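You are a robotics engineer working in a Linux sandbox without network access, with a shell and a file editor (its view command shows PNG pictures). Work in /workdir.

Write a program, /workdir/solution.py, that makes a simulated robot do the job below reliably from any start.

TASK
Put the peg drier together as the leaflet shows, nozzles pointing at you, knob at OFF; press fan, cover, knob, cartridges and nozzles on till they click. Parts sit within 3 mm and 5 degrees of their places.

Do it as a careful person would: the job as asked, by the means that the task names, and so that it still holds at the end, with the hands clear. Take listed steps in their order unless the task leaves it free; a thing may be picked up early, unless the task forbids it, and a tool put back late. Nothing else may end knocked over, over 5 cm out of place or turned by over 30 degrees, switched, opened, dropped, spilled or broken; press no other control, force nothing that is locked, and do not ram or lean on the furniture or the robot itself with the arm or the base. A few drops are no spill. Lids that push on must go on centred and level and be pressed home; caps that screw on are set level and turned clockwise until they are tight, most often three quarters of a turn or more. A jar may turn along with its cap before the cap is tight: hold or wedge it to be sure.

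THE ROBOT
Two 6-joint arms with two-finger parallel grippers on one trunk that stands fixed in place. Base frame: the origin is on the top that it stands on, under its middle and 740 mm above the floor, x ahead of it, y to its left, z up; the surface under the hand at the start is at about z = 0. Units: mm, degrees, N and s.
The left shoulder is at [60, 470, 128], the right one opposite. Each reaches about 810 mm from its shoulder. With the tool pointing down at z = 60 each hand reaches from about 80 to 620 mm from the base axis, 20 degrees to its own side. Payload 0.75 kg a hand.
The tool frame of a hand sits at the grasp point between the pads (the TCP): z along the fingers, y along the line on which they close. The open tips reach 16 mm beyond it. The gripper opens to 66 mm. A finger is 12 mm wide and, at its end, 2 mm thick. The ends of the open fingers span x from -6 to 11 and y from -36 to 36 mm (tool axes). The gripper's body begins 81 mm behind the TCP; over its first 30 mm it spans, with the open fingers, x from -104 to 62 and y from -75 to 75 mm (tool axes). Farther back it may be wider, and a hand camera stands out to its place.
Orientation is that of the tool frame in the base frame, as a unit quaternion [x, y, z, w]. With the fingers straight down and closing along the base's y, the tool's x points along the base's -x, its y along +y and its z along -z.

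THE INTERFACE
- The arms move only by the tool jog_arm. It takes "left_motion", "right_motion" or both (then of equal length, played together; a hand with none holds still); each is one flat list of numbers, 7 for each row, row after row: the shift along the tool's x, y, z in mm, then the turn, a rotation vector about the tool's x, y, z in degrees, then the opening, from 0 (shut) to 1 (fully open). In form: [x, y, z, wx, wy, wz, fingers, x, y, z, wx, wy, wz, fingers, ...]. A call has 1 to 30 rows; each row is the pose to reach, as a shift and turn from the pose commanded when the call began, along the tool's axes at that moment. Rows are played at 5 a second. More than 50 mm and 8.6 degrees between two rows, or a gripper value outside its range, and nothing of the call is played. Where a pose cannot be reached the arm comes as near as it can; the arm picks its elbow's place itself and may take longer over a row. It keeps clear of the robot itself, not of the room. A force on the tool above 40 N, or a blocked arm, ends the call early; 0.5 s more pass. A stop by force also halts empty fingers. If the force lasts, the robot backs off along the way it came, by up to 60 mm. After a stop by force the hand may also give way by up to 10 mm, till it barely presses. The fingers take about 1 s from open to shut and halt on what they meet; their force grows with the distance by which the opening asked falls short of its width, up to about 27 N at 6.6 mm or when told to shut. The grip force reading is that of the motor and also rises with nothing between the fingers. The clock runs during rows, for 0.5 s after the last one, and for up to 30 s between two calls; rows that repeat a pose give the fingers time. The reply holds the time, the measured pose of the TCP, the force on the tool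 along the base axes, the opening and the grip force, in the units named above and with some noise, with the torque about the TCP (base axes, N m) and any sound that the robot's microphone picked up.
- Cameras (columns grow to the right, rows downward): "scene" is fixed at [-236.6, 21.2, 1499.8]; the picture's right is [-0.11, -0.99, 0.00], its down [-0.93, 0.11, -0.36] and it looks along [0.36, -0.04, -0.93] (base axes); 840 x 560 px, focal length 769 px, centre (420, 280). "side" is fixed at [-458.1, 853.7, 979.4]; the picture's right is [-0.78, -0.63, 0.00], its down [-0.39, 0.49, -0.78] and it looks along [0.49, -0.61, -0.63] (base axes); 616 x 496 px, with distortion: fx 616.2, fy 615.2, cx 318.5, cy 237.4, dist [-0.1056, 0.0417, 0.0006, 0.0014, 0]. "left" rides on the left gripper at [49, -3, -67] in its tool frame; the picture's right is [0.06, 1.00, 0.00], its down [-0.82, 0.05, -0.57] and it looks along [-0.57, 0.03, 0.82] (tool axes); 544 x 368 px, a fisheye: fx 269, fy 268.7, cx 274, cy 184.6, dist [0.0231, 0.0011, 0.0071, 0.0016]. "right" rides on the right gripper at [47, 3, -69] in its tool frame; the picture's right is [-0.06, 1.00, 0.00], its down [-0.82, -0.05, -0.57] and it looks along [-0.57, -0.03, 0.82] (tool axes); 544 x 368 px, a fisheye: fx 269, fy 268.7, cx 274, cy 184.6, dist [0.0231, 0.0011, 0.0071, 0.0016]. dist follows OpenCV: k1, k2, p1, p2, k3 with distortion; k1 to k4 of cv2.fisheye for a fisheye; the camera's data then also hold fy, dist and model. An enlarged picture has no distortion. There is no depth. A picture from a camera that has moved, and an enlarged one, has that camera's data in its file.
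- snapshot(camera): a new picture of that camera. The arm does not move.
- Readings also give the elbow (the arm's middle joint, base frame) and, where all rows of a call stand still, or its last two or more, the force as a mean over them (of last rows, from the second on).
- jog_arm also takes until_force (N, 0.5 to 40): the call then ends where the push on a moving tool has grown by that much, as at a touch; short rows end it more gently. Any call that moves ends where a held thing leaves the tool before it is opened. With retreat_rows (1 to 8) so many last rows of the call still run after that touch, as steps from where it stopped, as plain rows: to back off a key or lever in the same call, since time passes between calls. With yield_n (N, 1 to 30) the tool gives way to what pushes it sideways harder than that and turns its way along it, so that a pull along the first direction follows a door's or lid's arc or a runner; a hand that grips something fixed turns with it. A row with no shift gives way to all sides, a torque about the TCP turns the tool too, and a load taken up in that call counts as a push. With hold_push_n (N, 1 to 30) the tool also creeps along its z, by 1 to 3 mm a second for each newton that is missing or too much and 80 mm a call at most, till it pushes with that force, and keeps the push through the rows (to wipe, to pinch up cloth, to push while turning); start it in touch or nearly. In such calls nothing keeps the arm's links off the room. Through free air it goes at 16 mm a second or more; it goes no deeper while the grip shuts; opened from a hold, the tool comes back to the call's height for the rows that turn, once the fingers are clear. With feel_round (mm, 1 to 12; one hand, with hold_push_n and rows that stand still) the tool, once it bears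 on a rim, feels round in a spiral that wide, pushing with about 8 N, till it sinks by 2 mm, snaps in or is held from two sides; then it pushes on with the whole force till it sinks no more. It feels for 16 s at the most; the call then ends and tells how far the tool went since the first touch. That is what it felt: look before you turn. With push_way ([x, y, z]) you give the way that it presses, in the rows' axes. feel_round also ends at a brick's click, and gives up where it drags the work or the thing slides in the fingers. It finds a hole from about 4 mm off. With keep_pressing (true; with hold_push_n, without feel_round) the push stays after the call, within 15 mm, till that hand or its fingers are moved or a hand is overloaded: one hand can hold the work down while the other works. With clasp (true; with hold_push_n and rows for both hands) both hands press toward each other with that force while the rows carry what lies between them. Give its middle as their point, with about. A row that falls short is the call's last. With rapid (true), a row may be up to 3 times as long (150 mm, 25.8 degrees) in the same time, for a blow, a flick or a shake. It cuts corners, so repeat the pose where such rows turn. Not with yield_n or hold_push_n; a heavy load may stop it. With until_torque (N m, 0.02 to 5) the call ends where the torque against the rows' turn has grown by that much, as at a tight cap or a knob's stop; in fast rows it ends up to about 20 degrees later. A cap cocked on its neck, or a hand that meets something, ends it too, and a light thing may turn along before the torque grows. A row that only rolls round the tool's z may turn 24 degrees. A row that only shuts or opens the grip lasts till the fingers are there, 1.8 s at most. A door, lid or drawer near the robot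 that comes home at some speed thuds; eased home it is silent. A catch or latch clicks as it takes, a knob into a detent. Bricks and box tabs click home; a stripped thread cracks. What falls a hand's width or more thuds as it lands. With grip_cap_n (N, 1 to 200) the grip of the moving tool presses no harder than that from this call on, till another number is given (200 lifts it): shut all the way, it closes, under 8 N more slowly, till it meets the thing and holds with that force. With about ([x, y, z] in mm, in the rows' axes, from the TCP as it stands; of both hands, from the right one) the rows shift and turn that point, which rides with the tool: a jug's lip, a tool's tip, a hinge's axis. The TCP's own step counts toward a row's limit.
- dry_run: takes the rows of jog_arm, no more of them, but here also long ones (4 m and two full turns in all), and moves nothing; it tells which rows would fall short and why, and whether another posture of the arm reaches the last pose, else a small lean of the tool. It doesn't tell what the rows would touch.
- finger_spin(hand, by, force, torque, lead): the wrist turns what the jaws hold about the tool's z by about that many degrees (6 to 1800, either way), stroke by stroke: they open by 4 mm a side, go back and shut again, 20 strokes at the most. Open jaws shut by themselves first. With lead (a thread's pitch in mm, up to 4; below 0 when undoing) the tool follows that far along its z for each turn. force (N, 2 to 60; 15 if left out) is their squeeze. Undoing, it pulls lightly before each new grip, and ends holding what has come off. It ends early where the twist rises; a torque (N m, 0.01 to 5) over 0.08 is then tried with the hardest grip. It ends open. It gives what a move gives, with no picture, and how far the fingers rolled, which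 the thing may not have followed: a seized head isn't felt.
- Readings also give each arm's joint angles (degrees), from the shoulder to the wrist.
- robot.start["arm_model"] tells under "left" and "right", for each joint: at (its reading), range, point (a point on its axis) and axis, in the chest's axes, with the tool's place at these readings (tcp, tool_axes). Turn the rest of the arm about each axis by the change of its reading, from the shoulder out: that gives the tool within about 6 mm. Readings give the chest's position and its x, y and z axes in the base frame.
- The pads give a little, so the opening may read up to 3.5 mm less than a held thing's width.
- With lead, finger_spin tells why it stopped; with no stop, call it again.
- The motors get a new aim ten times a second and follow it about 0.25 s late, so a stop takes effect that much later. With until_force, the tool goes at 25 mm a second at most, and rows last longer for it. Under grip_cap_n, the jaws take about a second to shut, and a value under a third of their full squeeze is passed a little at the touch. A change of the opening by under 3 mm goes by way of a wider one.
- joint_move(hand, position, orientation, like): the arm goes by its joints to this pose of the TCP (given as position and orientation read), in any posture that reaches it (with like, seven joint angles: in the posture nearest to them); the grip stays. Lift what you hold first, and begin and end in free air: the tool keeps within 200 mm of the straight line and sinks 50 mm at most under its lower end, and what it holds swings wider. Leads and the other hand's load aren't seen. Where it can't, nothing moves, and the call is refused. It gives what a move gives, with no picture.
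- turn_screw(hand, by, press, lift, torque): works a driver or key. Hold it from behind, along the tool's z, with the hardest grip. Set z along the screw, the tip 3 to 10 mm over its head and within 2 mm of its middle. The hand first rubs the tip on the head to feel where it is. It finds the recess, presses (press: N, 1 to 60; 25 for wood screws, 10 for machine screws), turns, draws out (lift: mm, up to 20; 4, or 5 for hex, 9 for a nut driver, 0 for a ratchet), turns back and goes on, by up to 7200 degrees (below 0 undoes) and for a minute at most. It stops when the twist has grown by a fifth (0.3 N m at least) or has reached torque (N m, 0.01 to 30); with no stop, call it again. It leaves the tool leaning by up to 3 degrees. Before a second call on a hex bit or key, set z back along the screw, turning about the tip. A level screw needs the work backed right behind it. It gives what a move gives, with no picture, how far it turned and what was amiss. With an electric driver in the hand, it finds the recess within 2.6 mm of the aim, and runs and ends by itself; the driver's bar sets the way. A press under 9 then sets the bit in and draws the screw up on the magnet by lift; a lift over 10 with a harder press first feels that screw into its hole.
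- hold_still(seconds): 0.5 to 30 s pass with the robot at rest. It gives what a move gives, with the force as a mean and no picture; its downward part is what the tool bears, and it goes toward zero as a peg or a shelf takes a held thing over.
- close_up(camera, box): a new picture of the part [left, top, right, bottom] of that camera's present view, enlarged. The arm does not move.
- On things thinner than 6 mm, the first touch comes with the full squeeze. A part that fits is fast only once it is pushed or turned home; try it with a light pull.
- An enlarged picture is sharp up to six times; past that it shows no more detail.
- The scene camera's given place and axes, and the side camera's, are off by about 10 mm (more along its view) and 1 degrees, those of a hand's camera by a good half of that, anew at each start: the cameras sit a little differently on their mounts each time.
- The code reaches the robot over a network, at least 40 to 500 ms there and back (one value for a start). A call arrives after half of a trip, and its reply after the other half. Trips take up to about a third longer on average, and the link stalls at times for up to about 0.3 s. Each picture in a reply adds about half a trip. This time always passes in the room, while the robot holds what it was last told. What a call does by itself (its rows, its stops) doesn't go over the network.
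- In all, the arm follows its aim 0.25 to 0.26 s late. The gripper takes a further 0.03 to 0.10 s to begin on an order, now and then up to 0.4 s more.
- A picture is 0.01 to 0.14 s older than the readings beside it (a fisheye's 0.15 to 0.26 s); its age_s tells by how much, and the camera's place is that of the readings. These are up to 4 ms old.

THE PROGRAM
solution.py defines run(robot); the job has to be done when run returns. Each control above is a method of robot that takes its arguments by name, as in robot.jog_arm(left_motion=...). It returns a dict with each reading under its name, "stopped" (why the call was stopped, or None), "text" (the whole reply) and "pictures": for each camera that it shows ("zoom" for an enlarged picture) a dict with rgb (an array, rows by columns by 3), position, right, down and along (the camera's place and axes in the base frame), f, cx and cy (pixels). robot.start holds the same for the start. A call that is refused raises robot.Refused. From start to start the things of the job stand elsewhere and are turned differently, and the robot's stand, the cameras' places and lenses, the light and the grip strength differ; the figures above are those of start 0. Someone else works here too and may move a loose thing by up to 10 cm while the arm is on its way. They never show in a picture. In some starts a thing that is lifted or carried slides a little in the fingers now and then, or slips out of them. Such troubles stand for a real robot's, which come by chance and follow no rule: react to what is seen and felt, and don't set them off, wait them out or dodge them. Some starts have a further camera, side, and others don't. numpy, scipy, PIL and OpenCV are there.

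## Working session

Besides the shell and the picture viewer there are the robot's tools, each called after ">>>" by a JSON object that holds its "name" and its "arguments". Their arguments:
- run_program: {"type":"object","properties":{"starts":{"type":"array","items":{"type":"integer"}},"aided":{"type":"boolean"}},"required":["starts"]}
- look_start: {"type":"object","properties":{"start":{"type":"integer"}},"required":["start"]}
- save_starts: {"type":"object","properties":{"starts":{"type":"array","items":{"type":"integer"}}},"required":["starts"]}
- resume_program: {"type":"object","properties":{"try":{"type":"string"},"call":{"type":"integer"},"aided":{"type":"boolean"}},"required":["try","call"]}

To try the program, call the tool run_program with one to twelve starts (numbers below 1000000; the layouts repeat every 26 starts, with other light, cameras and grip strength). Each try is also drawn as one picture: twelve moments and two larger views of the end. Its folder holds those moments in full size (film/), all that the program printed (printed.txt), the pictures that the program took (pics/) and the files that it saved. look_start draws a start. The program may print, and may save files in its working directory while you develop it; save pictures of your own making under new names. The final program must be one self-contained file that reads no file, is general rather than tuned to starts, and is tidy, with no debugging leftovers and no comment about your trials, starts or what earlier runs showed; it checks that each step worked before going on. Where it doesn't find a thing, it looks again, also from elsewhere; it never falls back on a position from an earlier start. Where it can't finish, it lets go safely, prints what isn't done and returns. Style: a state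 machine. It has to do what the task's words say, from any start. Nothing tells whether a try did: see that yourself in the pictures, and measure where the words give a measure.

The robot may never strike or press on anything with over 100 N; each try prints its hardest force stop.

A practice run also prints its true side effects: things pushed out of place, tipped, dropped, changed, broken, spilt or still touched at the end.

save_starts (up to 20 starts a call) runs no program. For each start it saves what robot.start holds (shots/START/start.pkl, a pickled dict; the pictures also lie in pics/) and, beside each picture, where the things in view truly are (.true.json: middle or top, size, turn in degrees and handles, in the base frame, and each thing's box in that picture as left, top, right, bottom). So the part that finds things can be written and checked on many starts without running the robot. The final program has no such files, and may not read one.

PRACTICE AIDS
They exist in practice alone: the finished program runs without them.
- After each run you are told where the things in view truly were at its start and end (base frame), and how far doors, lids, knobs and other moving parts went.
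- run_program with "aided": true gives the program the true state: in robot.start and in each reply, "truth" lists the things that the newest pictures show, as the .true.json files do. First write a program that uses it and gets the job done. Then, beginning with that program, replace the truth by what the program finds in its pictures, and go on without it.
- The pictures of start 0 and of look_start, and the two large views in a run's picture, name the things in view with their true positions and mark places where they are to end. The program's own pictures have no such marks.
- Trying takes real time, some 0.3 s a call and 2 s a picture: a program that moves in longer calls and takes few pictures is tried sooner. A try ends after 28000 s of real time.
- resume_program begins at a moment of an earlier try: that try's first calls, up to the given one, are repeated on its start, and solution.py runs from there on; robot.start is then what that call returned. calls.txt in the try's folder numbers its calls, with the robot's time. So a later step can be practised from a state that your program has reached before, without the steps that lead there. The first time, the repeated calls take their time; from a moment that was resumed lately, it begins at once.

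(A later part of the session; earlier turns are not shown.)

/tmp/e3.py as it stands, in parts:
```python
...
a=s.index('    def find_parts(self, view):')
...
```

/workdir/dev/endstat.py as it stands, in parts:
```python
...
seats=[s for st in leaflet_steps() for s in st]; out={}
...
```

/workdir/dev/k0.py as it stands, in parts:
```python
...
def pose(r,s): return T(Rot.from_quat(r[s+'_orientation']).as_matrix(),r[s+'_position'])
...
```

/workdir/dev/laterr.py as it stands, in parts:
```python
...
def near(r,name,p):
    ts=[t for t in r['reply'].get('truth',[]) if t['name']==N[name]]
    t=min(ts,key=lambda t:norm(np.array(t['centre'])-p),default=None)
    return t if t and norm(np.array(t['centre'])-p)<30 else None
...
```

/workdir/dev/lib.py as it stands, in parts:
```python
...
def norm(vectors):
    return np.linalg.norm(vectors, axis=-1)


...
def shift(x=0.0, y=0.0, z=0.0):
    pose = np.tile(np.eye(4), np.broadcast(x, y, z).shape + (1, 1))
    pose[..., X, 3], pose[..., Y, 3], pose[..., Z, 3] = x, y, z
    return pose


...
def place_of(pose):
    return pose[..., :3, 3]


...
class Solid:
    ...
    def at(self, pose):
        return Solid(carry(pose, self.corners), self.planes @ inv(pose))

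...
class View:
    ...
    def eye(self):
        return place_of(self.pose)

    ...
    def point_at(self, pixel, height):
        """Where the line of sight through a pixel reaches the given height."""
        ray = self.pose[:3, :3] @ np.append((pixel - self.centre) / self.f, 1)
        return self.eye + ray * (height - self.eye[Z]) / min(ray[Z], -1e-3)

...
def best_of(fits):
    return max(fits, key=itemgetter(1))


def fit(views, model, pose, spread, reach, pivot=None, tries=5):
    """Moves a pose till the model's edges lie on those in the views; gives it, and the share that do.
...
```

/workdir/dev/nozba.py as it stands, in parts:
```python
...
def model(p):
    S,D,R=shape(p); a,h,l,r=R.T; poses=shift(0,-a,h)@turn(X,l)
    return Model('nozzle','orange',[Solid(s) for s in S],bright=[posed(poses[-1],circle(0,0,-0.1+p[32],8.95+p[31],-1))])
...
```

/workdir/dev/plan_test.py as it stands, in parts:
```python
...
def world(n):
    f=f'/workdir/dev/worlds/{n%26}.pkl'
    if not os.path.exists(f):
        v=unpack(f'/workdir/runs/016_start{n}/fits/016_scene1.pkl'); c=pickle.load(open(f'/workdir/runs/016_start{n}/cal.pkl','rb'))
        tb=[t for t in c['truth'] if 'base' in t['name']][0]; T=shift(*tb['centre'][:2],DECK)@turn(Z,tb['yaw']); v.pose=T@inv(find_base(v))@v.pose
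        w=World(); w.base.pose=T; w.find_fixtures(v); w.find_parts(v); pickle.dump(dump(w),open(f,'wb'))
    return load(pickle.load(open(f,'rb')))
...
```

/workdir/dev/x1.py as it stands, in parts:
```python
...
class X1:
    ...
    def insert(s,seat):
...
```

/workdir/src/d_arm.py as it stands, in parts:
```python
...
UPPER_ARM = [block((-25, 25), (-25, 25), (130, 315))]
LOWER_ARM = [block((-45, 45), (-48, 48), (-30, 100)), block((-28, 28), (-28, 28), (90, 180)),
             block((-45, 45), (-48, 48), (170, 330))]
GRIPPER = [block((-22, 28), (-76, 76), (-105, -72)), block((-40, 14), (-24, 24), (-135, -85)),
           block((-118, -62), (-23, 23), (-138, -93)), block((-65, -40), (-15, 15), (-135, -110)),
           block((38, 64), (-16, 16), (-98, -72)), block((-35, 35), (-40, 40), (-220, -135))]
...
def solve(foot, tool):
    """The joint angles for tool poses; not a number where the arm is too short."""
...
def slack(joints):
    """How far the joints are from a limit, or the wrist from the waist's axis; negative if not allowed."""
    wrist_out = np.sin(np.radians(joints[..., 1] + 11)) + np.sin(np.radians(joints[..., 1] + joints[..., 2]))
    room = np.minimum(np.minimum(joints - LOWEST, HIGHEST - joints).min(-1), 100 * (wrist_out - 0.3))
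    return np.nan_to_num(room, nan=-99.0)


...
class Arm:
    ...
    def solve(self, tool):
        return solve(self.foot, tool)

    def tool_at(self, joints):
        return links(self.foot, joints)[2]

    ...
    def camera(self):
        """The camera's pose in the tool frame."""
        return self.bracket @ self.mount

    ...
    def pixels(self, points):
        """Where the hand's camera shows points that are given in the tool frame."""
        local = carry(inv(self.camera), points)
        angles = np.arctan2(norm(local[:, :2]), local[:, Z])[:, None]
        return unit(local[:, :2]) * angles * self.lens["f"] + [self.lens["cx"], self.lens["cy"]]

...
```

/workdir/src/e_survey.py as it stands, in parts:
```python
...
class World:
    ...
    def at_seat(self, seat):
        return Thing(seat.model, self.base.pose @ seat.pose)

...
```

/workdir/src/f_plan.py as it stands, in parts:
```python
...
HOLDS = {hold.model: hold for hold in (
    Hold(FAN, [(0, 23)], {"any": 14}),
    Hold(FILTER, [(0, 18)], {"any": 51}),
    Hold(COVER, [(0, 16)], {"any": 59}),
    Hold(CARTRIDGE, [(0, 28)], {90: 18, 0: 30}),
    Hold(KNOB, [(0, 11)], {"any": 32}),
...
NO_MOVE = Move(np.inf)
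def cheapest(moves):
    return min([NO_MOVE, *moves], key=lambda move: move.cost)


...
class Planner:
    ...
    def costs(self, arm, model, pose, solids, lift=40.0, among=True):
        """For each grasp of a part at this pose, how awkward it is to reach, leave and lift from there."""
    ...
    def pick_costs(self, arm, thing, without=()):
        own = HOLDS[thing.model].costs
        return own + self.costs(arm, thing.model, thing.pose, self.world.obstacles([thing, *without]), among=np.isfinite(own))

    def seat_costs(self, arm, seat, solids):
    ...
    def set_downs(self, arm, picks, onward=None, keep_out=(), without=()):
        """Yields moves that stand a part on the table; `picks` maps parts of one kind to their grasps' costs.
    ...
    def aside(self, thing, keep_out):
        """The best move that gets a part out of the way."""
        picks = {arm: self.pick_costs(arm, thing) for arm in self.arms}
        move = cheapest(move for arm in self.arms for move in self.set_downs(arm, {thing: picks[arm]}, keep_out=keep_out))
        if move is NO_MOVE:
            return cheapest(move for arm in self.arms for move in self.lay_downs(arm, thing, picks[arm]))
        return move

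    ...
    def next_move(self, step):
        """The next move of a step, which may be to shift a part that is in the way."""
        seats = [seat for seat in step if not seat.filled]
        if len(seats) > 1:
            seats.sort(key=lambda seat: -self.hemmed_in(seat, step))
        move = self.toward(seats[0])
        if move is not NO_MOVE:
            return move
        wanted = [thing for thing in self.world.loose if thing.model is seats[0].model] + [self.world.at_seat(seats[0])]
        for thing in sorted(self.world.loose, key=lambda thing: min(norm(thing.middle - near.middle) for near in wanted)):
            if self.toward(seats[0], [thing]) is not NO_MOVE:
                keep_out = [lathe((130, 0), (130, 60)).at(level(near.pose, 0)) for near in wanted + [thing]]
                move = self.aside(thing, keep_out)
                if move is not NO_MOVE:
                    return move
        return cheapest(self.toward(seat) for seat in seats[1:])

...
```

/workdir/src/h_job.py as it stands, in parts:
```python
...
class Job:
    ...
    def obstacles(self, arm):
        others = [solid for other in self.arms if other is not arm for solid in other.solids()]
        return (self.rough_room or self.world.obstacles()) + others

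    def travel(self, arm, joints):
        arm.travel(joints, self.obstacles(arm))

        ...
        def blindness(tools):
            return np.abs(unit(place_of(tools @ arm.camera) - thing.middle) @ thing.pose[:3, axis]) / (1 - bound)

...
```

```bash
cd /workdir; export OMP_NUM_THREADS=1; cat src/g_calibration.py; cat build.py; cat > dev/lint.py <<'E'
import ast,re,sys
src=open('/workdir/dev/lib.py').read(); t=ast.parse(src)
names=set()
for n in ast.walk(t):
    if isinstance(n,(ast.FunctionDef,ast.ClassDef)): names.add(n.name)
    if isinstance(n,(ast.Import,ast.ImportFrom)): names|={(a.asname or a.name) for a in n.names}
    if isinstance(n,ast.Name) and isinstance(n.ctx,ast.Store): names.add(n.id)
    if isinstance(n,ast.Attribute) and isinstance(n.ctx,ast.Store): names.add(n.attr)
    if isinstance(n,ast.arg): names.add(n.arg)
for n in sorted(names):
    if len(re.findall(r'\b%s\b'%n,src))<2 and not n.startswith('__'): print('unused',n)
for f in ast.walk(t):
    if isinstance(f,ast.FunctionDef):
        st={n.id for n in ast.walk(f) if isinstance(n,ast.Name) and isinstance(n.ctx,ast.Store)}|{a.arg for a in f.args.args}
        ld={n.id for n in ast.walk(f) if isinstance(n,ast.Name) and isinstance(n.ctx,ast.Load)}
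        for n in st-ld-{'_','self'}: print('unused local',f.name,n)
for i,l in enumerate(src.split('\n')):
    if len(l)>120: print(i+1,len(l),l.strip()[:150])
print(len(src.split('\n')),'lines')
E
python dev/lint.py
```

```text
# ---------------------------------------------------------------- calibration against the base

def calibration_postures(arm, target, solids, count=7):
    """Postures that see the target and differ from one another as much as they can."""
    options = np.vstack([viewpoints(arm, target, distance, solids, 29)[0] for distance in (260, 320)])
    options = options[(slack(options) > 12) & (np.abs(options[:, 3]) < 70)]
    if len(options) < count:
        raise Setback(f"the {arm.side} arm cannot look at the base")
    chosen = [np.median(options, 0)]
    for _ in range(count):
        chosen += [options[norm((options[:, None] - np.array(chosen)) * [2, 2, 1, 1, 1.5, 0.5]).min(1).argmax()]]
    return sorted(chosen[1:], key=lambda joints: joints[5])


def adjust(sightings, base):
    """Corrects the arms and the base's pose till the sightings agree; gives the misfit of each in mm.

    `sightings` holds for each arm a list of its joint readings, each with the base's pose as the camera saw it.
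    """
    start = base.pose

    def misfits(values):
        base.pose, errors = start @ shift(*values[:2]) @ turn(Z, values[2]), []
        for (arm, seen), (offsets, mount, foot) in zip(sightings.items(), values[3:].reshape(-1, 3, 6)):
            arm.offsets, arm.mount, arm.foot = offsets, pose_of(mount), arm.nominal @ pose_of(foot)
            joints, poses = map(np.array, zip(*seen))
            errors += [motion_of(inv(base.pose) @ arm.tool_at(joints + offsets) @ arm.camera @ poses)]
        return np.vstack(errors) * [1, 1, 1, 3.5, 3.5, 3.5]

    spread = np.array([40, 40, 6] + [2, 2, 2, 2, 2, 2, 5, 5, 7, 0.6, 0.6, 0.6, 4, 4, 2, 0.3, 0.3, 0.01] * len(sightings))
    best = least_squares(lambda values: np.append(misfits(values) / 0.35, values / spread), np.zeros(len(spread)),
                         loss="soft_l1", x_scale=spread, max_nfev=25)
    return norm(misfits(best.x))
import sys,glob
src=''.join(open(f).read() for f in sorted(glob.glob('/workdir/src/*.py')))
open('/workdir/dev/lib.py','w').write(src)
if len(sys.argv)>1:
    if sys.argv[1]=='final': open('/workdir/solution.py','w').write(src)
    else: open('/workdir/solution.py','w').write(src+'\n\n'+open('/workdir/dev/harness.py').read()+'\n\n'+''.join(open(f'/workdir/dev/{a}.py').read() for a in sys.argv[1:] if a!='dev'))
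unused approach
unused calibrate
unused check
unused correct
unused examine
unused give_up
unused inspect
unused line_up
unused pick
unused plan
unused survey
unused turn_base
751 121 return [solid.at(pose) for link, pose in zip((UPPER_ARM, LOWER_ARM, GRIPPER + fingers), poses) for solid in link]
997 122 ground = np.array([camera.eye + (corner - camera.eye) * camera.eye[Z] / (camera.eye - corner)[Z] for corner in space])
1204 125 for shade, anywhere in [(hue, True) for hue in ("teal", "green", "red", "orange")] + [("any", False), ("any", True)]:
1258 135 self.costs = np.minimum(((self.leans - best_lean) / 30) ** 2, 3) + rank.clip(0, 1) + np.where(np.isinf(self.widths), np.inf, 0)
1311 123 return np.where(slack(joints) > 0, 4 / (slack(joints).clip(0) + 2) + ((55 - joints[..., 2]).clip(0) / 14) ** 2, np.inf)
1337 122 joints = arm.solve(np.stack([tools, tools @ shift(z=-25), tools @ shift(z=-hold.back), shift(z=lift) @ tools], 2))
1351 126 return own + self.costs(arm, thing.model, thing.pose, self.world.obstacles([thing, *without]), among=np.isfinite(own))
1436 122 move = cheapest(move for arm in self.arms for move in self.set_downs(arm, {thing: picks[arm]}, keep_out=keep_out))
1463 122 for thing in sorted(self.world.loose, key=lambda thing: min(norm(thing.middle - near.middle) for near in wanted)):
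1495 122 """Tool poses for both arms whose hands, on opposite collars, come down, take the base along the path and rise."""
1522 121 move = next((move for move in (self.aside(thing, swept) for thing in ahead) if move is not NO_MOVE), NO_MOVE)
1558 121 spread = np.array([40, 40, 6] + [2, 2, 2, 2, 2, 2, 5, 5, 7, 0.6, 0.6, 0.6, 4, 4, 2, 0.3, 0.3, 0.01] * len(sightings))
1777 121 """Opens the hand while it still bears down lightly, and draws it back from the part, which stays at the pose."""
1832 127 places = [place_of(world.base.pose)] + [np.array([x, y, 0.0]) for y in (-420, -140, 140, 420) for x in (130, 380, 590)]
1890 128 pose, agreement = best_of(fit(views, thing.model, guess.pose, [8, 8, 6, 6, 6, 10], 4, tries=2) for guess in guesses)
2065 123 self.travel(arm, postures[(130 * blindness(arm.tool_at(postures)) + norm(postures - arm.joints)).argmin()])
2104 124 print("Not done:", ", ".join(seat.model.name for seat in self.world.seats if not seat.filled) or "turning the base")
2116 lines
```

```bash
cd /workdir; export OMP_NUM_THREADS=1; python - <<'E'
import sys; sys.path.insert(0,'/workdir/dev'); from ed import sub
sub('src/d_arm.py','''        return [solid.at(pose) for link, pose in zip((UPPER_ARM, LOWER_ARM, GRIPPER + fingers), poses) for solid in link]
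''','''        bodies = UPPER_ARM, LOWER_ARM, GRIPPER + fingers
        return [solid.at(pose) for body, pose in zip(bodies, poses) for solid in body]
''')
sub('src/d_arm.py','''    ground = np.array([camera.eye + (corner - camera.eye) * camera.eye[Z] / (camera.eye - corner)[Z] for corner in space])
''','''    ground = np.array([camera.point_at(pixel, 0) for pixel in camera.pixels(space)])
''')
sub('src/e_survey.py','''        for shade, anywhere in [(hue, True) for hue in ("teal", "green", "red", "orange")] + [("any", False), ("any", True)]:
''','''        rounds = [("teal", True), ("green", True), ("red", True), ("orange", True), ("any", False), ("any", True)]
        for shade, anywhere in rounds:
''')
sub('src/f_plan.py','''        self.costs = np.minimum(((self.leans - best_lean) / 30) ** 2, 3) + rank.clip(0, 1) + np.where(np.isinf(self.widths), np.inf, 0)
''','''        unsuited = np.where(np.isinf(self.widths), np.inf, 0)
        self.costs = np.minimum(((self.leans - best_lean) / 30) ** 2, 3) + rank.clip(0, 1) + unsuited
''')
sub('src/f_plan.py','''    return np.where(slack(joints) > 0, 4 / (slack(joints).clip(0) + 2) + ((55 - joints[..., 2]).clip(0) / 14) ** 2, np.inf)
''','''    room, stretch = slack(joints), (55 - joints[..., 2]).clip(0)
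    return np.where(room > 0, 4 / (room.clip(0) + 2) + (stretch / 14) ** 2, np.inf)
''')
sub('src/f_plan.py','''        joints = arm.solve(np.stack([tools, tools @ shift(z=-25), tools @ shift(z=-hold.back), shift(z=lift) @ tools], 2))
''','''        stations = [tools, tools @ shift(z=-25), tools @ shift(z=-hold.back), shift(z=lift) @ tools]
        joints = arm.solve(np.stack(stations, 2))
''')
sub('src/f_plan.py','''        own = HOLDS[thing.model].costs
        return own + self.costs(arm, thing.model, thing.pose, self.world.obstacles([thing, *without]), among=np.isfinite(own))
''','''        own, solids = HOLDS[thing.model].costs, self.world.obstacles([thing, *without])
        return own + self.costs(arm, thing.model, thing.pose, solids, among=np.isfinite(own))
''')
sub('src/f_plan.py','''        move = cheapest(move for arm in self.arms for move in self.set_downs(arm, {thing: picks[arm]}, keep_out=keep_out))
''','''        move = cheapest(move for arm in self.arms for move in self.set_downs(arm, {thing: picks[arm]}, None, keep_out))
''')
sub('src/f_plan.py','''        wanted = [thing for thing in self.world.loose if thing.model is seats[0].model] + [self.world.at_seat(seats[0])]
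        for thing in sorted(self.world.loose, key=lambda thing: min(norm(thing.middle - near.middle) for near in wanted)):
''','''        loose = self.world.loose
        wanted = [thing for thing in loose if thing.model is seats[0].model] + [self.world.at_seat(seats[0])]
        for thing in sorted(loose, key=lambda thing: min(norm(thing.middle - near.middle) for near in wanted)):
''')
sub('src/f_plan.py','Tool poses for both arms whose hands, on opposite collars, come down, take the base along the path and rise.','Tool poses for two hands that come down on opposite collars, take the base along the path and rise.')
sub('src/f_plan.py','''            move = next((move for move in (self.aside(thing, swept) for thing in ahead) if move is not NO_MOVE), NO_MOVE)
''','''            moves = (self.aside(thing, swept) for thing in ahead)
            move = next((move for move in moves if move is not NO_MOVE), NO_MOVE)
''')
sub('src/g_calibration.py','''    spread = np.array([40, 40, 6] + [2, 2, 2, 2, 2, 2, 5, 5, 7, 0.6, 0.6, 0.6, 4, 4, 2, 0.3, 0.3, 0.01] * len(sightings))
''','''    spread = np.array(BASE_SPREAD + (OFFSET_SPREAD + MOUNT_SPREAD + FOOT_SPREAD) * len(sightings))
''')
sub('src/g_calibration.py','''def calibration_postures(''','''BASE_SPREAD = [40, 40, 6]
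OFFSET_SPREAD = [2, 2, 2, 2, 2, 2]
MOUNT_SPREAD = [5, 5, 7, 0.6, 0.6, 0.6]
FOOT_SPREAD = [4, 4, 2, 0.3, 0.3, 0.01]


def calibration_postures(''')
sub('src/h_job.py','Opens the hand while it still bears down lightly, and draws it back from the part, which stays at the pose.','Opens the hand while it bears down lightly, and draws it back from the part, which stays at the pose.')
sub('src/h_job.py','''        places = [place_of(world.base.pose)] + [np.array([x, y, 0.0]) for y in (-420, -140, 140, 420) for x in (130, 380, 590)]
        for place in [thing.middle for thing in world.refuted[-1:]] + places:
''','''        grid = [np.array([x, y, 0.0]) for y in (-420, -140, 140, 420) for x in (130, 380, 590)]
        for place in [thing.middle for thing in world.refuted[-1:]] + [place_of(world.base.pose)] + grid:
''')
sub('src/h_job.py','''            pose, agreement = best_of(fit(views, thing.model, guess.pose, [8, 8, 6, 6, 6, 10], 4, tries=2) for guess in guesses)
''','''            pose, agreement = best_of(fit(views, thing.model, guess.pose, [8, 8, 6, 6, 6, 10], 4, tries=2)
                                      for guess in guesses)
''')
sub('src/h_job.py','''                self.travel(arm, postures[(130 * blindness(arm.tool_at(postures)) + norm(postures - arm.joints)).argmin()])
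''','''                costs = 130 * blindness(arm.tool_at(postures)) + norm(postures - arm.joints)
                self.travel(arm, postures[costs.argmin()])
''')
sub('src/h_job.py','''        print("Not done:", ", ".join(seat.model.name for seat in self.world.seats if not seat.filled) or "turning the base")
''','''        left = [seat.model.name for seat in self.world.seats if not seat.filled]
        print("Not done:", ", ".join(left) or "turning the drier to the robot")
''')
E
python build.py dev; python dev/lint.py | grep -v "^unused [a-z_]*$"; (python dev/fake.py 9 2>&1 | tail -3) & python dev/fake.py 23 2>&1 | tail -3; wait
```

```text
2132 lines
The drier is put together. calls 914 t=1187 cpu=47 setbacks 0
The drier is put together. calls 839 t=1061 cpu=48 setbacks 0
```

>>> {"name": "run_program", "arguments": {"starts": [138,142,145,146,151,134,139,140,147,148,150,154]}}

```text
start 138: the program ran to its end; ended at 2437 s after 1298 calls; force stops 0; side effects: none; picture: runs/024_start138/film.png
truly, at the start (base frame, mm): peg drier base middle [361.0, 0.0, 38.0], turned -88.0 degrees; air filter middle [190.0, 395.0, 13.0], turned 105.0 degrees; drip tray middle [282.0, 234.0, 8.0], turned -100.0 degrees; drip tray middle [387.0, 386.0, 8.0], turned -73.0 degrees; riser tube middle [105.0, 27.0, 82.0], turned 160.0 degrees; riser tube middle [486.0, -272.0, 82.0], turned 161.0 degrees; riser tube middle [342.0, -528.0, 82.0], turned -157.0 degrees; riser tube middle [241.0, -375.0, 82.0], turned 136.0 degrees; fan wheel middle [159.0, -59.0, 16.0], turned -1.0 degrees; filter cover middle [24.0, 102.0, 13.0], turned -98.0 degrees; timer knob middle [208.0, -179.0, 10.0], turned -66.0 degrees; scent cartridge middle [546.0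, -511.0, 20.0], turned 45.0 degrees; scent cartridge middle [179.0, -352.0, 20.0], turned 177.0 degrees; air nozzle middle [368.0, -281.0, 51.0], turned 31.0 degrees; air nozzle middle [125.0, -297.0, 43.0], turned -74.0 degrees; air nozzle middle [320.0, -346.0, 51.0], turned -82.0 degrees
truly, at the end (base frame, mm): peg drier base middle [361.0, 0.0, 38.0], turned -88.0 degrees; air filter middle [405.0, 2.0, 68.0], turned -132.0 degrees; drip tray middle [357.0, 120.0, 70.0], turned 92.0 degrees; drip tray middle [365.0, -119.0, 70.0], turned 92.0 degrees; riser tube middle [407.0, 122.0, 124.0], turned -123.0 degrees; riser tube middle [414.0, -118.0, 124.0], turned 177.0 degrees; riser tube middle [342.0, -528.0, 82.0], turned -157.0 degrees; riser tube middle [315.0, -121.0, 124.0], turned 108.0 degrees; fan wheel middle [406.0, 2.0, 58.0], turned -29.0 degrees; filter cover middle [406.0, 2.0, 75.0], turned -51.0 degrees; timer knob middle [309.0, -1.0, 73.0], turned -89.0 degrees; scent cartridge middle [357.0, -58.0, 82.0], turned 91.0 degrees; scent cartridge middle [354.0, 58.0, 82.0], turned -89.0 degrees; air nozzle middle [368.0, -281.0, 51.0], turned 31.0 degrees; air nozzle middle [160.0, -70.0, 43.0], turned -121.0 degrees; air nozzle middle [320.0, -346.0, 51.0], turned -82.0 degrees
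Not done: tube, nozzle, nozzle, nozzle, nozzle calls 1298 t=2437 cpu=461 setbacks 42

start 142: the program ran to its end; ended at 1467 s after 742 calls; force stops 0; side effects: none; picture: runs/024_start142/film.png
truly, at the start (base frame, mm): peg drier base middle [391.0, -33.0, 38.0], turned -92.0 degrees; air filter middle [267.0, 258.0, 13.0], turned -86.0 degrees; drip tray middle [443.0, 185.0, 8.0], turned -93.0 degrees; drip tray middle [469.0, 332.0, 8.0], turned -80.0 degrees; riser tube middle [121.0, -44.0, 82.0], turned 101.0 degrees; riser tube middle [290.0, -583.0, 82.0], turned -27.0 degrees; riser tube middle [100.0, -315.0, 82.0], turned 151.0 degrees; riser tube middle [207.0, -324.0, 82.0], turned 7.0 degrees; fan wheel middle [213.0, 75.0, 16.0], turned 77.0 degrees; filter cover middle [363.0, 431.0, 13.0], turned -95.0 degrees; timer knob middle [211.0, -215.0, 10.0], turned -129.0 degrees; scent cartridge middle [538.0, -277.0, 20.0], turned -70.0 degrees; scent cartridge middle [306.0, -388.0, 20.0], turned -104.0 degrees; air nozzle middle [277.0, -306.0, 43.0], turned 40.0 degrees; air nozzle middle [369.0, -317.0, 51.0], turned -101.0 degrees; air nozzle middle [373.0, -381.0, 51.0], turned -78.0 degrees
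truly, at the end (base frame, mm): peg drier base middle [391.0, -33.0, 38.0], turned -92.0 degrees; air filter middle [436.0, -35.0, 68.0], turned 166.0 degrees; drip tray middle [443.0, 185.0, 8.0], turned -93.0 degrees; drip tray middle [395.0, 88.0, 70.0], turned 88.0 degrees; riser tube middle [121.0, -44.0, 82.0], turned 101.0 degrees; riser tube middle [290.0, -583.0, 82.0], turned -27.0 degrees; riser tube middle [100.0, -315.0, 82.0], turned 151.0 degrees; riser tube middle [207.0, -324.0, 82.0], turned 7.0 degrees; fan wheel middle [436.0, -34.0, 58.0], turned 29.0 degrees; filter cover middle [436.0, -34.0, 75.0], turned 125.0 degrees; timer knob middle [339.0, -31.0, 73.0], turned -92.0 degrees; scent cartridge middle [388.0, 25.0, 82.0], turned -92.0 degrees; scent cartridge middle [384.0, -91.0, 83.0], turned -93.0 degrees; air nozzle middle [277.0, -306.0, 43.0], turned 40.0 degrees; air nozzle middle [369.0, -317.0, 51.0], turned -101.0 degrees; air nozzle middle [373.0, -381.0, 51.0], turned -78.0 degrees
Not done: tray, tube, tube, tube, tube, nozzle, nozzle, nozzle, nozzle calls 742 t=1467 cpu=274 setbacks 44

start 145: the program ran to its end; ended at 1183 s after 767 calls; force stops 0; side effects: none; picture: runs/024_start145/film.png
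truly, at the start (base frame, mm): peg drier base middle [401.0, -48.0, 38.0], turned -85.0 degrees; air filter middle [421.0, 372.0, 13.0], turned -93.0 degrees; drip tray middle [71.0, 304.0, 8.0], turned -85.0 degrees; drip tray middle [372.0, 233.0, 8.0], turned -167.0 degrees; riser tube middle [542.0, -352.0, 82.0], turned -128.0 degrees; riser tube middle [196.0, -300.0, 82.0], turned 73.0 degrees; riser tube middle [554.0, -498.0, 82.0], turned 135.0 degrees; riser tube middle [371.0, -568.0, 82.0], turned 151.0 degrees; fan wheel middle [177.0, 125.0, 16.0], turned -117.0 degrees; filter cover middle [213.0, 20.0, 13.0], turned 21.0 degrees; timer knob middle [116.0, -130.0, 10.0], turned -76.0 degrees; scent cartridge middle [292.0, -270.0, 20.0], turned 102.0 degrees; scent cartridge middle [201.0, -372.0, 20.0], turned -108.0 degrees; air nozzle middle [178.0, -133.0, 43.0], turned 164.0 degrees; air nozzle middle [370.0, -332.0, 51.0], turned -105.0 degrees; air nozzle middle [310.0, -415.0, 43.0], turned 65.0 degrees
truly, at the end (base frame, mm): peg drier base middle [401.0, -48.0, 38.0], turned -85.0 degrees; air filter middle [445.0, -45.0, 68.0], turned 125.0 degrees; drip tray middle [391.0, 72.0, 70.0], turned 95.0 degrees; drip tray middle [411.0, -168.0, 70.0], turned 95.0 degrees; riser tube middle [441.0, 76.0, 124.0], turned -52.0 degrees; riser tube middle [341.0, 67.0, 124.0], turned 18.0 degrees; riser tube middle [461.0, -163.0, 124.0], turned 169.0 degrees; riser tube middle [371.0, -568.0, 82.0], turned 151.0 degrees; fan wheel middle [446.0, -44.0, 58.0], turned -141.0 degrees; filter cover middle [446.0, -44.0, 75.0], turned -5.0 degrees; timer knob middle [349.0, -52.0, 73.0], turned -86.0 degrees; scent cartridge middle [401.0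, -106.0, 82.0], turned 95.0 degrees; scent cartridge middle [391.0, 10.0, 82.0], turned 94.0 degrees; air nozzle middle [178.0, -133.0, 43.0], turned 164.0 degrees; air nozzle middle [370.0, -332.0, 51.0], turned -105.0 degrees; air nozzle middle [310.0, -415.0, 43.0], turned 65.0 degrees
Not done: tube, nozzle, nozzle, nozzle, nozzle calls 767 t=1183 cpu=250 setbacks 42

start 146: the program ran to its end; ended at 1636 s after 806 calls; force stops 0; side effects: none; picture: runs/024_start146/film.png
truly, at the start (base frame, mm): peg drier base middle [395.0, -8.0, 38.0], turned -88.0 degrees; air filter middle [159.0, 313.0, 13.0], turned 142.0 degrees; drip tray middle [506.0, 231.0, 8.0], turned 90.0 degrees; drip tray middle [353.0, 404.0, 8.0], turned -156.0 degrees; riser tube middle [235.0, -548.0, 82.0], turned 37.0 degrees; riser tube middle [219.0, -158.0, 82.0], turned -179.0 degrees; riser tube middle [651.0, -351.0, 82.0], turned -151.0 degrees; riser tube middle [231.0, -286.0, 82.0], turned -21.0 degrees; fan wheel middle [226.0, -64.0, 16.0], turned -18.0 degrees; filter cover middle [286.0, 222.0, 13.0], turned -49.0 degrees; timer knob middle [302.0, -261.0, 10.0], turned -41.0 degrees; scent cartridge middle [401.0, -572.0, 20.0], turned -117.0 degrees; scent cartridge middle [303.0, -510.0, 20.0], turned 61.0 degrees; air nozzle middle [370.0, -277.0, 51.0], turned -78.0 degrees; air nozzle middle [370.0, -332.0, 51.0], turned -105.0 degrees; air nozzle middle [370.0, -396.0, 51.0], turned -82.0 degrees
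truly, at the end (base frame, mm): peg drier base middle [395.0, -8.0, 38.0], turned -88.0 degrees; air filter middle [440.0, -6.0, 68.0], turned -67.0 degrees; drip tray middle [389.0, 112.0, 70.0], turned 92.0 degrees; drip tray middle [400.0, -128.0, 70.0], turned -88.0 degrees; riser tube middle [235.0, -548.0, 82.0], turned 37.0 degrees; riser tube middle [450.0, -126.0, 124.0], turned 123.0 degrees; riser tube middle [340.0, 110.0, 124.0], turned -132.0 degrees; riser tube middle [440.0, 114.0, 124.0], turned 27.0 degrees; fan wheel middle [440.0, -6.0, 58.0], turned 45.0 degrees; filter cover middle [440.0, -6.0, 75.0], turned 74.0 degrees; timer knob middle [343.0, -10.0, 73.0], turned -89.0 degrees; scent cartridge middle [387.0, 50.0, 82.0], turned -88.0 degrees; scent cartridge middle [392.0, -66.0, 82.0], turned 92.0 degrees; air nozzle middle [370.0, -277.0, 51.0], turned -78.0 degrees; air nozzle middle [370.0, -332.0, 51.0], turned -105.0 degrees; air nozzle middle [153.0, 23.0, 43.0], turned -120.0 degrees
Not done: tube, nozzle, nozzle, nozzle, nozzle calls 806 t=1636 cpu=411 setbacks 44

start 151: the program ran to its end; ended at 1518 s after 948 calls; force stops 0; side effects: none; picture: runs/024_start151/film.png
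truly, at the start (base frame, mm): peg drier base middle [223.0, -6.0, 38.0], turned -91.0 degrees; air filter middle [263.0, 487.0, 13.0], turned 103.0 degrees; drip tray middle [435.0, 287.0, 8.0], turned 28.0 degrees; drip tray middle [162.0, 294.0, 8.0], turned 67.0 degrees; riser tube middle [461.0, -45.0, 82.0], turned -107.0 degrees; riser tube middle [590.0, -406.0, 82.0], turned 83.0 degrees; riser tube middle [250.0, -319.0, 82.0], turned -170.0 degrees; riser tube middle [213.0, -477.0, 82.0], turned 145.0 degrees; fan wheel middle [296.0, 350.0, 16.0], turned -100.0 degrees; filter cover middle [434.0, 38.0, 13.0], turned 65.0 degrees; timer knob middle [303.0, -231.0, 10.0], turned -77.0 degrees; scent cartridge middle [542.0, -347.0, 20.0], turned -25.0 degrees; scent cartridge middle [300.0, -450.0, 20.0], turned -65.0 degrees; air nozzle middle [473.0, -160.0, 43.0], turned -29.0 degrees; air nozzle middle [319.0, -317.0, 43.0], turned 90.0 degrees; air nozzle middle [370.0, -396.0, 51.0], turned -82.0 degrees
truly, at the end (base frame, mm): peg drier base middle [223.0, -6.0, 38.0], turned -91.0 degrees; air filter middle [268.0, -7.0, 68.0], turned 103.0 degrees; drip tray middle [221.0, -126.0, 70.0], turned -91.0 degrees; drip tray middle [227.0, 113.0, 70.0], turned 88.0 degrees; riser tube middle [176.0, 115.0, 124.0], turned -78.0 degrees; riser tube middle [276.0, 113.0, 124.0], turned 111.0 degrees; riser tube middle [271.0, -127.0, 124.0], turned 158.0 degrees; riser tube middle [171.0, -125.0, 124.0], turned 98.0 degrees; fan wheel middle [268.0, -7.0, 58.0], turned 93.0 degrees; filter cover middle [268.0, -7.0, 75.0], turned -42.0 degrees; timer knob middle [171.0, -5.0, 73.0], turned -91.0 degrees; scent cartridge middle [220.0, 52.0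, 82.0], turned 88.0 degrees; scent cartridge middle [217.0, -64.0, 82.0], turned 89.0 degrees; air nozzle middle [161.0, -125.0, 230.0], turned -91.0 degrees; air nozzle middle [166.0, 115.0, 230.0], turned -92.0 degrees; air nozzle middle [260.0, -127.0, 230.0], turned -90.0 degrees
The drier is put together. calls 948 t=1518 cpu=90 setbacks 1

start 134: the program ran to its end; ended at 1590 s after 949 calls; force stops 0; side effects: none; picture: runs/024_start134/film.png
truly, at the start (base frame, mm): peg drier base middle [241.0, 7.0, 38.0], turned -6.0 degrees; air filter middle [219.0, 208.0, 13.0], turned 132.0 degrees; drip tray middle [476.0, 230.0, 8.0], turned 86.0 degrees; drip tray middle [491.0, 380.0, 8.0], turned 126.0 degrees; riser tube middle [439.0, -170.0, 82.0], turned 46.0 degrees; riser tube middle [528.0, -341.0, 82.0], turned 97.0 degrees; riser tube middle [383.0, -546.0, 82.0], turned 33.0 degrees; riser tube middle [571.0, -421.0, 82.0], turned -68.0 degrees; fan wheel middle [144.0, 333.0, 16.0], turned -168.0 degrees; filter cover middle [228.0, 435.0, 13.0], turned 57.0 degrees; timer knob middle [254.0, -201.0, 10.0], turned 4.0 degrees; scent cartridge middle [73.0, -242.0, 20.0], turned 78.0 degrees; scent cartridge middle [185.0, -267.0, 20.0], turned 165.0 degrees; air nozzle middle [343.0, -193.0, 43.0], turned 38.0 degrees; air nozzle middle [228.0, -344.0, 43.0], turned -155.0 degrees; air nozzle middle [363.0, -368.0, 51.0], turned 13.0 degrees
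truly, at the end (base frame, mm): peg drier base middle [291.0, 32.0, 38.0], turned -91.0 degrees; air filter middle [337.0, 30.0, 68.0], turned -3.0 degrees; drip tray middle [294.0, 152.0, 70.0], turned 88.0 degrees; drip tray middle [290.0, -88.0, 70.0], turned -91.0 degrees; riser tube middle [239.0, -87.0, 124.0], turned 60.0 degrees; riser tube middle [344.0, 151.0, 124.0], turned -115.0 degrees; riser tube middle [339.0, -90.0, 124.0], turned 107.0 degrees; riser tube middle [244.0, 153.0, 124.0], turned 50.0 degrees; fan wheel middle [336.0, 31.0, 58.0], turned -34.0 degrees; filter cover middle [336.0, 31.0, 75.0], turned -109.0 degrees; timer knob middle [239.0, 33.0, 73.0], turned -92.0 degrees; scent cartridge middle [285.0, -26.0, 82.0], turned -91.0 degrees; scent cartridge middle [287.0, 90.0, 82.0], turned -91.0 degrees; air nozzle middle [229.0, -87.0, 231.0], turned -92.0 degrees; air nozzle middle [329.0, -90.0, 230.0], turned -91.0 degrees; air nozzle middle [334.0, 150.0, 230.0], turned -90.0 degrees
The drier is put together. calls 949 t=1590 cpu=98 setbacks 0

start 139: the program ran to its end; ended at 1498 s after 1120 calls; force stops 0; side effects: none; picture: runs/024_start139/film.png
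truly, at the start (base frame, mm): peg drier base middle [296.0, -106.0, 38.0], turned -174.0 degrees; air filter middle [123.0, 323.0, 13.0], turned 116.0 degrees; drip tray middle [285.0, 131.0, 8.0], turned 156.0 degrees; drip tray middle [267.0, 390.0, 8.0], turned 2.0 degrees; riser tube middle [555.0, -284.0, 82.0], turned -92.0 degrees; riser tube middle [239.0, -462.0, 82.0], turned -102.0 degrees; riser tube middle [529.0, -424.0, 82.0], turned -174.0 degrees; riser tube middle [262.0, -258.0, 82.0], turned -16.0 degrees; fan wheel middle [445.0, 70.0, 16.0], turned 176.0 degrees; filter cover middle [155.0, 62.0, 13.0], turned -137.0 degrees; timer knob middle [175.0, -257.0, 10.0], turned 123.0 degrees; scent cartridge middle [85.0, -303.0, 20.0], turned 139.0 degrees; scent cartridge middle [601.0, -379.0, 20.0], turned 76.0 degrees; air nozzle middle [336.0, -280.0, 51.0], turned -81.0 degrees; air nozzle middle [334.0, -335.0, 51.0], turned -108.0 degrees; air nozzle middle [331.0, -399.0, 51.0], turned -85.0 degrees
truly, at the end (base frame, mm): peg drier base middle [308.0, -12.0, 38.0], turned -91.0 degrees; air filter middle [353.0, -13.0, 68.0], turned -80.0 degrees; drip tray middle [306.0, -132.0, 70.0], turned 89.0 degrees; drip tray middle [312.0, 107.0, 70.0], turned -91.0 degrees; riser tube middle [261.0, 109.0, 124.0], turned -78.0 degrees; riser tube middle [256.0, -131.0, 124.0], turned 47.0 degrees; riser tube middle [361.0, 106.0, 124.0], turned -69.0 degrees; riser tube middle [355.0, -134.0, 124.0], turned -47.0 degrees; fan wheel middle [353.0, -13.0, 58.0], turned 130.0 degrees; filter cover middle [353.0, -13.0, 75.0], turned 165.0 degrees; timer knob middle [256.0, -11.0, 73.0], turned -93.0 degrees; scent cartridge middle [305.0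, 46.0, 82.0], turned -91.0 degrees; scent cartridge middle [302.0, -70.0, 82.0], turned 88.0 degrees; air nozzle middle [251.0, 109.0, 230.0], turned -92.0 degrees; air nozzle middle [345.0, -133.0, 230.0], turned -91.0 degrees; air nozzle middle [351.0, 107.0, 230.0], turned -92.0 degrees
The drier is put together. calls 1120 t=1498 cpu=114 setbacks 2

start 140: the program ran to its end; ended at 1846 s after 1397 calls; force stops 0; side effects: none; picture: runs/024_start140/film.png
truly, at the start (base frame, mm): peg drier base middle [272.0, -45.0, 38.0], turned 179.0 degrees; air filter middle [252.0, 301.0, 13.0], turned -64.0 degrees; drip tray middle [564.0, 396.0, 8.0], turned -94.0 degrees; drip tray middle [379.0, 259.0, 8.0], turned 174.0 degrees; riser tube middle [214.0, -204.0, 82.0], turned 99.0 degrees; riser tube middle [543.0, -360.0, 82.0], turned -116.0 degrees; riser tube middle [664.0, -388.0, 82.0], turned -143.0 degrees; riser tube middle [280.0, -478.0, 82.0], turned 134.0 degrees; fan wheel middle [208.0, 383.0, 16.0], turned -86.0 degrees; filter cover middle [274.0, 168.0, 13.0], turned 125.0 degrees; timer knob middle [211.0, -350.0, 10.0], turned 1.0 degrees; scent cartridge middle [495.0, -68.0, 20.0], turned -114.0 degrees; scent cartridge middle [489.0, -532.0, 20.0], turned 81.0 degrees; air nozzle middle [303.0, -231.0, 43.0], turned 39.0 degrees; air nozzle middle [360.0, -325.0, 51.0], turned -103.0 degrees; air nozzle middle [276.0, -447.0, 15.0], turned -71.0 degrees
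truly, at the end (base frame, mm): peg drier base middle [291.0, 19.0, 38.0], turned -89.0 degrees; air filter middle [336.0, 20.0, 68.0], turned -93.0 degrees; drip tray middle [294.0, -101.0, 70.0], turned -89.0 degrees; drip tray middle [288.0, 140.0, 70.0], turned 91.0 degrees; riser tube middle [344.0, -99.0, 124.0], turned 115.0 degrees; riser tube middle [338.0, 141.0, 124.0], turned -26.0 degrees; riser tube middle [238.0, 138.0, 124.0], turned -52.0 degrees; riser tube middle [244.0, -101.0, 124.0], turned -105.0 degrees; fan wheel middle [336.0, 21.0, 58.0], turned 110.0 degrees; filter cover middle [336.0, 21.0, 75.0], turned -70.0 degrees; timer knob middle [239.0, 18.0, 73.0], turned -89.0 degrees; scent cartridge middle [285.0, 78.0, 83.0], turned -88.0 degrees; scent cartridge middle [287.0, -39.0, 82.0], turned 91.0 degrees; air nozzle middle [334.0, -98.0, 230.0], turned -88.0 degrees; air nozzle middle [234.0, -102.0, 230.0], turned -88.0 degrees; air nozzle middle [327.0, 142.0, 230.0], turned -91.0 degrees
The drier is put together. calls 1397 t=1846 cpu=188 setbacks 8

start 147: the program ran to its end; ended at 1599 s after 953 calls; force stops 0; side effects: none; picture: runs/024_start147/film.png
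truly, at the start (base frame, mm): peg drier base middle [329.0, -16.0, 38.0], turned 4.0 degrees; air filter middle [229.0, 189.0, 13.0], turned -176.0 degrees; drip tray middle [415.0, 157.0, 8.0], turned -89.0 degrees; drip tray middle [536.0, 337.0, 8.0], turned 71.0 degrees; riser tube middle [521.0, -539.0, 82.0], turned -33.0 degrees; riser tube middle [279.0, -201.0, 82.0], turned -6.0 degrees; riser tube middle [663.0, -312.0, 82.0], turned 42.0 degrees; riser tube middle [340.0, -533.0, 82.0], turned -88.0 degrees; fan wheel middle [363.0, 265.0, 16.0], turned 49.0 degrees; filter cover middle [104.0, 212.0, 13.0], turned -136.0 degrees; timer knob middle [226.0, -313.0, 10.0], turned -156.0 degrees; scent cartridge middle [237.0, -453.0, 20.0], turned 179.0 degrees; scent cartridge middle [600.0, -268.0, 20.0], turned 82.0 degrees; air nozzle middle [372.0, -173.0, 43.0], turned 121.0 degrees; air nozzle middle [287.0, -317.0, 15.0], turned -64.0 degrees; air nozzle middle [364.0, -401.0, 51.0], turned -78.0 degrees
truly, at the end (base frame, mm): peg drier base middle [329.0, -16.0, 38.0], turned 4.0 degrees; air filter middle [325.0, 29.0, 68.0], turned -53.0 degrees; drip tray middle [349.0, 123.0, 8.0], turned -83.0 degrees; drip tray middle [448.0, -7.0, 70.0], turned 5.0 degrees; riser tube middle [521.0, -539.0, 82.0], turned -33.0 degrees; riser tube middle [81.0, -165.0, 82.0], turned 84.0 degrees; riser tube middle [418.0, -581.0, 82.0], turned -25.0 degrees; riser tube middle [340.0, -533.0, 82.0], turned -83.0 degrees; fan wheel middle [325.0, 29.0, 58.0], turned 23.0 degrees; filter cover middle [325.0, 29.0, 75.0], turned -177.0 degrees; timer knob middle [332.0, -68.0, 73.0], turned 5.0 degrees; scent cartridge middle [387.0, -17.0, 82.0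], turned 4.0 degrees; scent cartridge middle [272.0, -25.0, 82.0], turned 4.0 degrees; air nozzle middle [597.0, -452.0, 43.0], turned 75.0 degrees; air nozzle middle [287.0, -317.0, 15.0], turned -64.0 degrees; air nozzle middle [364.0, -401.0, 51.0], turned -78.0 degrees
Not done: tray, tube, tube, tube, tube, nozzle, nozzle, nozzle, nozzle calls 953 t=1599 cpu=437 setbacks 40

start 148: the program ran to its end; ended at 2345 s after 1313 calls; force stops 0; side effects: none; picture: runs/024_start148/film.png
truly, at the start (base frame, mm): peg drier base middle [390.0, 31.0, 38.0], turned 103.0 degrees; air filter middle [545.0, 387.0, 13.0], turned 161.0 degrees; drip tray middle [92.0, 194.0, 8.0], turned -56.0 degrees; drip tray middle [363.0, 342.0, 8.0], turned -12.0 degrees; riser tube middle [562.0, -353.0, 82.0], turned 2.0 degrees; riser tube middle [492.0, -168.0, 48.0], turned 164.0 degrees; riser tube middle [581.0, -457.0, 82.0], turned -102.0 degrees; riser tube middle [188.0, -367.0, 82.0], turned -142.0 degrees; fan wheel middle [217.0, 401.0, 16.0], turned -166.0 degrees; filter cover middle [214.0, 33.0, 13.0], turned -178.0 degrees; timer knob middle [232.0, -225.0, 10.0], turned 127.0 degrees; scent cartridge middle [186.0, -148.0, 20.0], turned 10.0 degrees; scent cartridge middle [541.0, -549.0, 20.0], turned 74.0 degrees; air nozzle middle [240.0, -258.0, 15.0], turned -30.0 degrees; air nozzle middle [285.0, -353.0, 43.0], turned 94.0 degrees; air nozzle middle [370.0, -396.0, 51.0], turned -82.0 degrees
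truly, at the end (base frame, mm): peg drier base middle [308.0, 34.0, 38.0], turned -92.0 degrees; air filter middle [353.0, 33.0, 68.0], turned 71.0 degrees; drip tray middle [314.0, 154.0, 70.0], turned 87.0 degrees; drip tray middle [303.0, -85.0, 70.0], turned 88.0 degrees; riser tube middle [353.0, -88.0, 124.0], turned 45.0 degrees; riser tube middle [263.0, 156.0, 124.0], turned 119.0 degrees; riser tube middle [363.0, 152.0, 124.0], turned 53.0 degrees; riser tube middle [253.0, -84.0, 124.0], turned 125.0 degrees; fan wheel middle [353.0, 32.0, 58.0], turned -64.0 degrees; filter cover middle [353.0, 32.0, 75.0], turned 49.0 degrees; timer knob middle [256.0, 36.0, 73.0], turned -92.0 degrees; scent cartridge middle [301.0, -24.0, 82.0], turned -93.0 degrees; scent cartridge middle [306.0, 92.0, 83.0], turned 87.0 degrees; air nozzle middle [353.0, 152.0, 230.0], turned -92.0 degrees; air nozzle middle [243.0, -84.0, 230.0], turned -93.0 degrees; air nozzle middle [343.0, -87.0, 230.0], turned -93.0 degrees
The drier is put together. calls 1313 t=2345 cpu=170 setbacks 1

start 150: the program ran to its end; ended at 3058 s after 1733 calls; force stops 0; side effects: none; picture: runs/024_start150/film.png
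truly, at the start (base frame, mm): peg drier base middle [328.0, -65.0, 38.0], turned -178.0 degrees; air filter middle [288.0, 223.0, 13.0], turned 62.0 degrees; drip tray middle [372.0, 108.0, 8.0], turned 99.0 degrees; drip tray middle [322.0, 376.0, 8.0], turned -44.0 degrees; riser tube middle [237.0, -223.0, 82.0], turned 82.0 degrees; riser tube middle [680.0, -379.0, 82.0], turned 137.0 degrees; riser tube middle [65.0, -295.0, 82.0], turned -50.0 degrees; riser tube middle [401.0, -448.0, 90.0], turned 144.0 degrees; fan wheel middle [196.0, 135.0, 16.0], turned 27.0 degrees; filter cover middle [142.0, 249.0, 13.0], turned -172.0 degrees; timer knob middle [85.0, -142.0, 10.0], turned -58.0 degrees; scent cartridge middle [325.0, -476.0, 20.0], turned 150.0 degrees; scent cartridge middle [178.0, -401.0, 20.0], turned -39.0 degrees; air nozzle middle [383.0, -261.0, 51.0], turned 74.0 degrees; air nozzle middle [184.0, -338.0, 43.0], turned 134.0 degrees; air nozzle middle [319.0, -404.0, 43.0], turned -4.0 degrees
truly, at the end (base frame, mm): peg drier base middle [348.0, -14.0, 38.0], turned -89.0 degrees; air filter middle [393.0, -14.0, 68.0], turned 122.0 degrees; drip tray middle [350.0, -134.0, 70.0], turned 91.0 degrees; drip tray middle [346.0, 107.0, 70.0], turned 91.0 degrees; riser tube middle [399.0, -133.0, 124.0], turned 53.0 degrees; riser tube middle [396.0, 107.0, 124.0], turned -131.0 degrees; riser tube middle [296.0, 105.0, 124.0], turned -169.0 degrees; riser tube middle [300.0, -134.0, 124.0], turned 26.0 degrees; fan wheel middle [393.0, -13.0, 58.0], turned -122.0 degrees; filter cover middle [393.0, -13.0, 75.0], turned -6.0 degrees; timer knob middle [296.0, -14.0, 73.0], turned -90.0 degrees; scent cartridge middle [342.0,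 44.0, 82.0], turned 91.0 degrees; scent cartridge middle [344.0, -72.0, 82.0], turned 91.0 degrees; air nozzle middle [387.0, 106.0, 230.0], turned -88.0 degrees; air nozzle middle [286.0, 105.0, 230.0], turned -89.0 degrees; air nozzle middle [290.0, -135.0, 230.0], turned -90.0 degrees
The drier is put together. calls 1733 t=3058 cpu=739 setbacks 31

start 154: the program ran to its end; ended at 814 s after 501 calls; force stops 0; side effects: none; picture: runs/024_start154/film.png
truly, at the start (base frame, mm): peg drier base middle [325.0, 79.0, 38.0], turned -1.0 degrees; air filter middle [268.0, 447.0, 13.0], turned -40.0 degrees; drip tray middle [429.0, 284.0, 8.0], turned -113.0 degrees; drip tray middle [411.0, 461.0, 8.0], turned -25.0 degrees; riser tube middle [363.0, -69.0, 82.0], turned -87.0 degrees; riser tube middle [178.0, -214.0, 82.0], turned 68.0 degrees; riser tube middle [235.0, -318.0, 82.0], turned -144.0 degrees; riser tube middle [667.0, -425.0, 82.0], turned 116.0 degrees; fan wheel middle [121.0, 228.0, 16.0], turned 141.0 degrees; filter cover middle [33.0, 331.0, 13.0], turned -77.0 degrees; timer knob middle [162.0, -118.0, 10.0], turned -160.0 degrees; scent cartridge middle [107.0, -299.0, 20.0], turned 36.0 degrees; scent cartridge middle [258.0, -127.0, 20.0], turned -119.0 degrees; air nozzle middle [195.0, -235.0, 15.0], turned 125.0 degrees; air nozzle middle [376.0, -235.0, 51.0], turned -106.0 degrees; air nozzle middle [219.0, -412.0, 43.0], turned -112.0 degrees
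truly, at the end (base frame, mm): peg drier base middle [325.0, 79.0, 38.0], turned -1.0 degrees; air filter middle [268.0, 447.0, 13.0], turned -40.0 degrees; drip tray middle [429.0, 284.0, 8.0], turned -113.0 degrees; drip tray middle [411.0, 461.0, 8.0], turned -25.0 degrees; riser tube middle [395.0, -506.0, 82.0], turned -156.0 degrees; riser tube middle [178.0, -214.0, 82.0], turned 68.0 degrees; riser tube middle [235.0, -318.0, 82.0], turned -144.0 degrees; riser tube middle [667.0, -425.0, 82.0], turned 116.0 degrees; fan wheel middle [121.0, 228.0, 16.0], turned 141.0 degrees; filter cover middle [33.0, 331.0, 13.0], turned -77.0 degrees; timer knob middle [162.0, -118.0, 10.0], turned -160.0 degrees; scent cartridge middle [107.0, -299.0, 20.0], turned 36.0 degrees; scent cartridge middle [561.0, -506.0, 20.0], turned -180.0 degrees; air nozzle middle [195.0, -235.0, 15.0], turned 125.0 degrees; air nozzle middle [376.0, -235.0, 51.0], turned -106.0 degrees; air nozzle middle [219.0, -412.0, 43.0], turned -112.0 degrees
Not done: fan, filter, cover, cartridge, cartridge, knob, tray, tray, tube, tube, tube, tube, nozzle, nozzle, nozzle, nozzle calls 501 t=814 cpu=155 setbacks 45
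```

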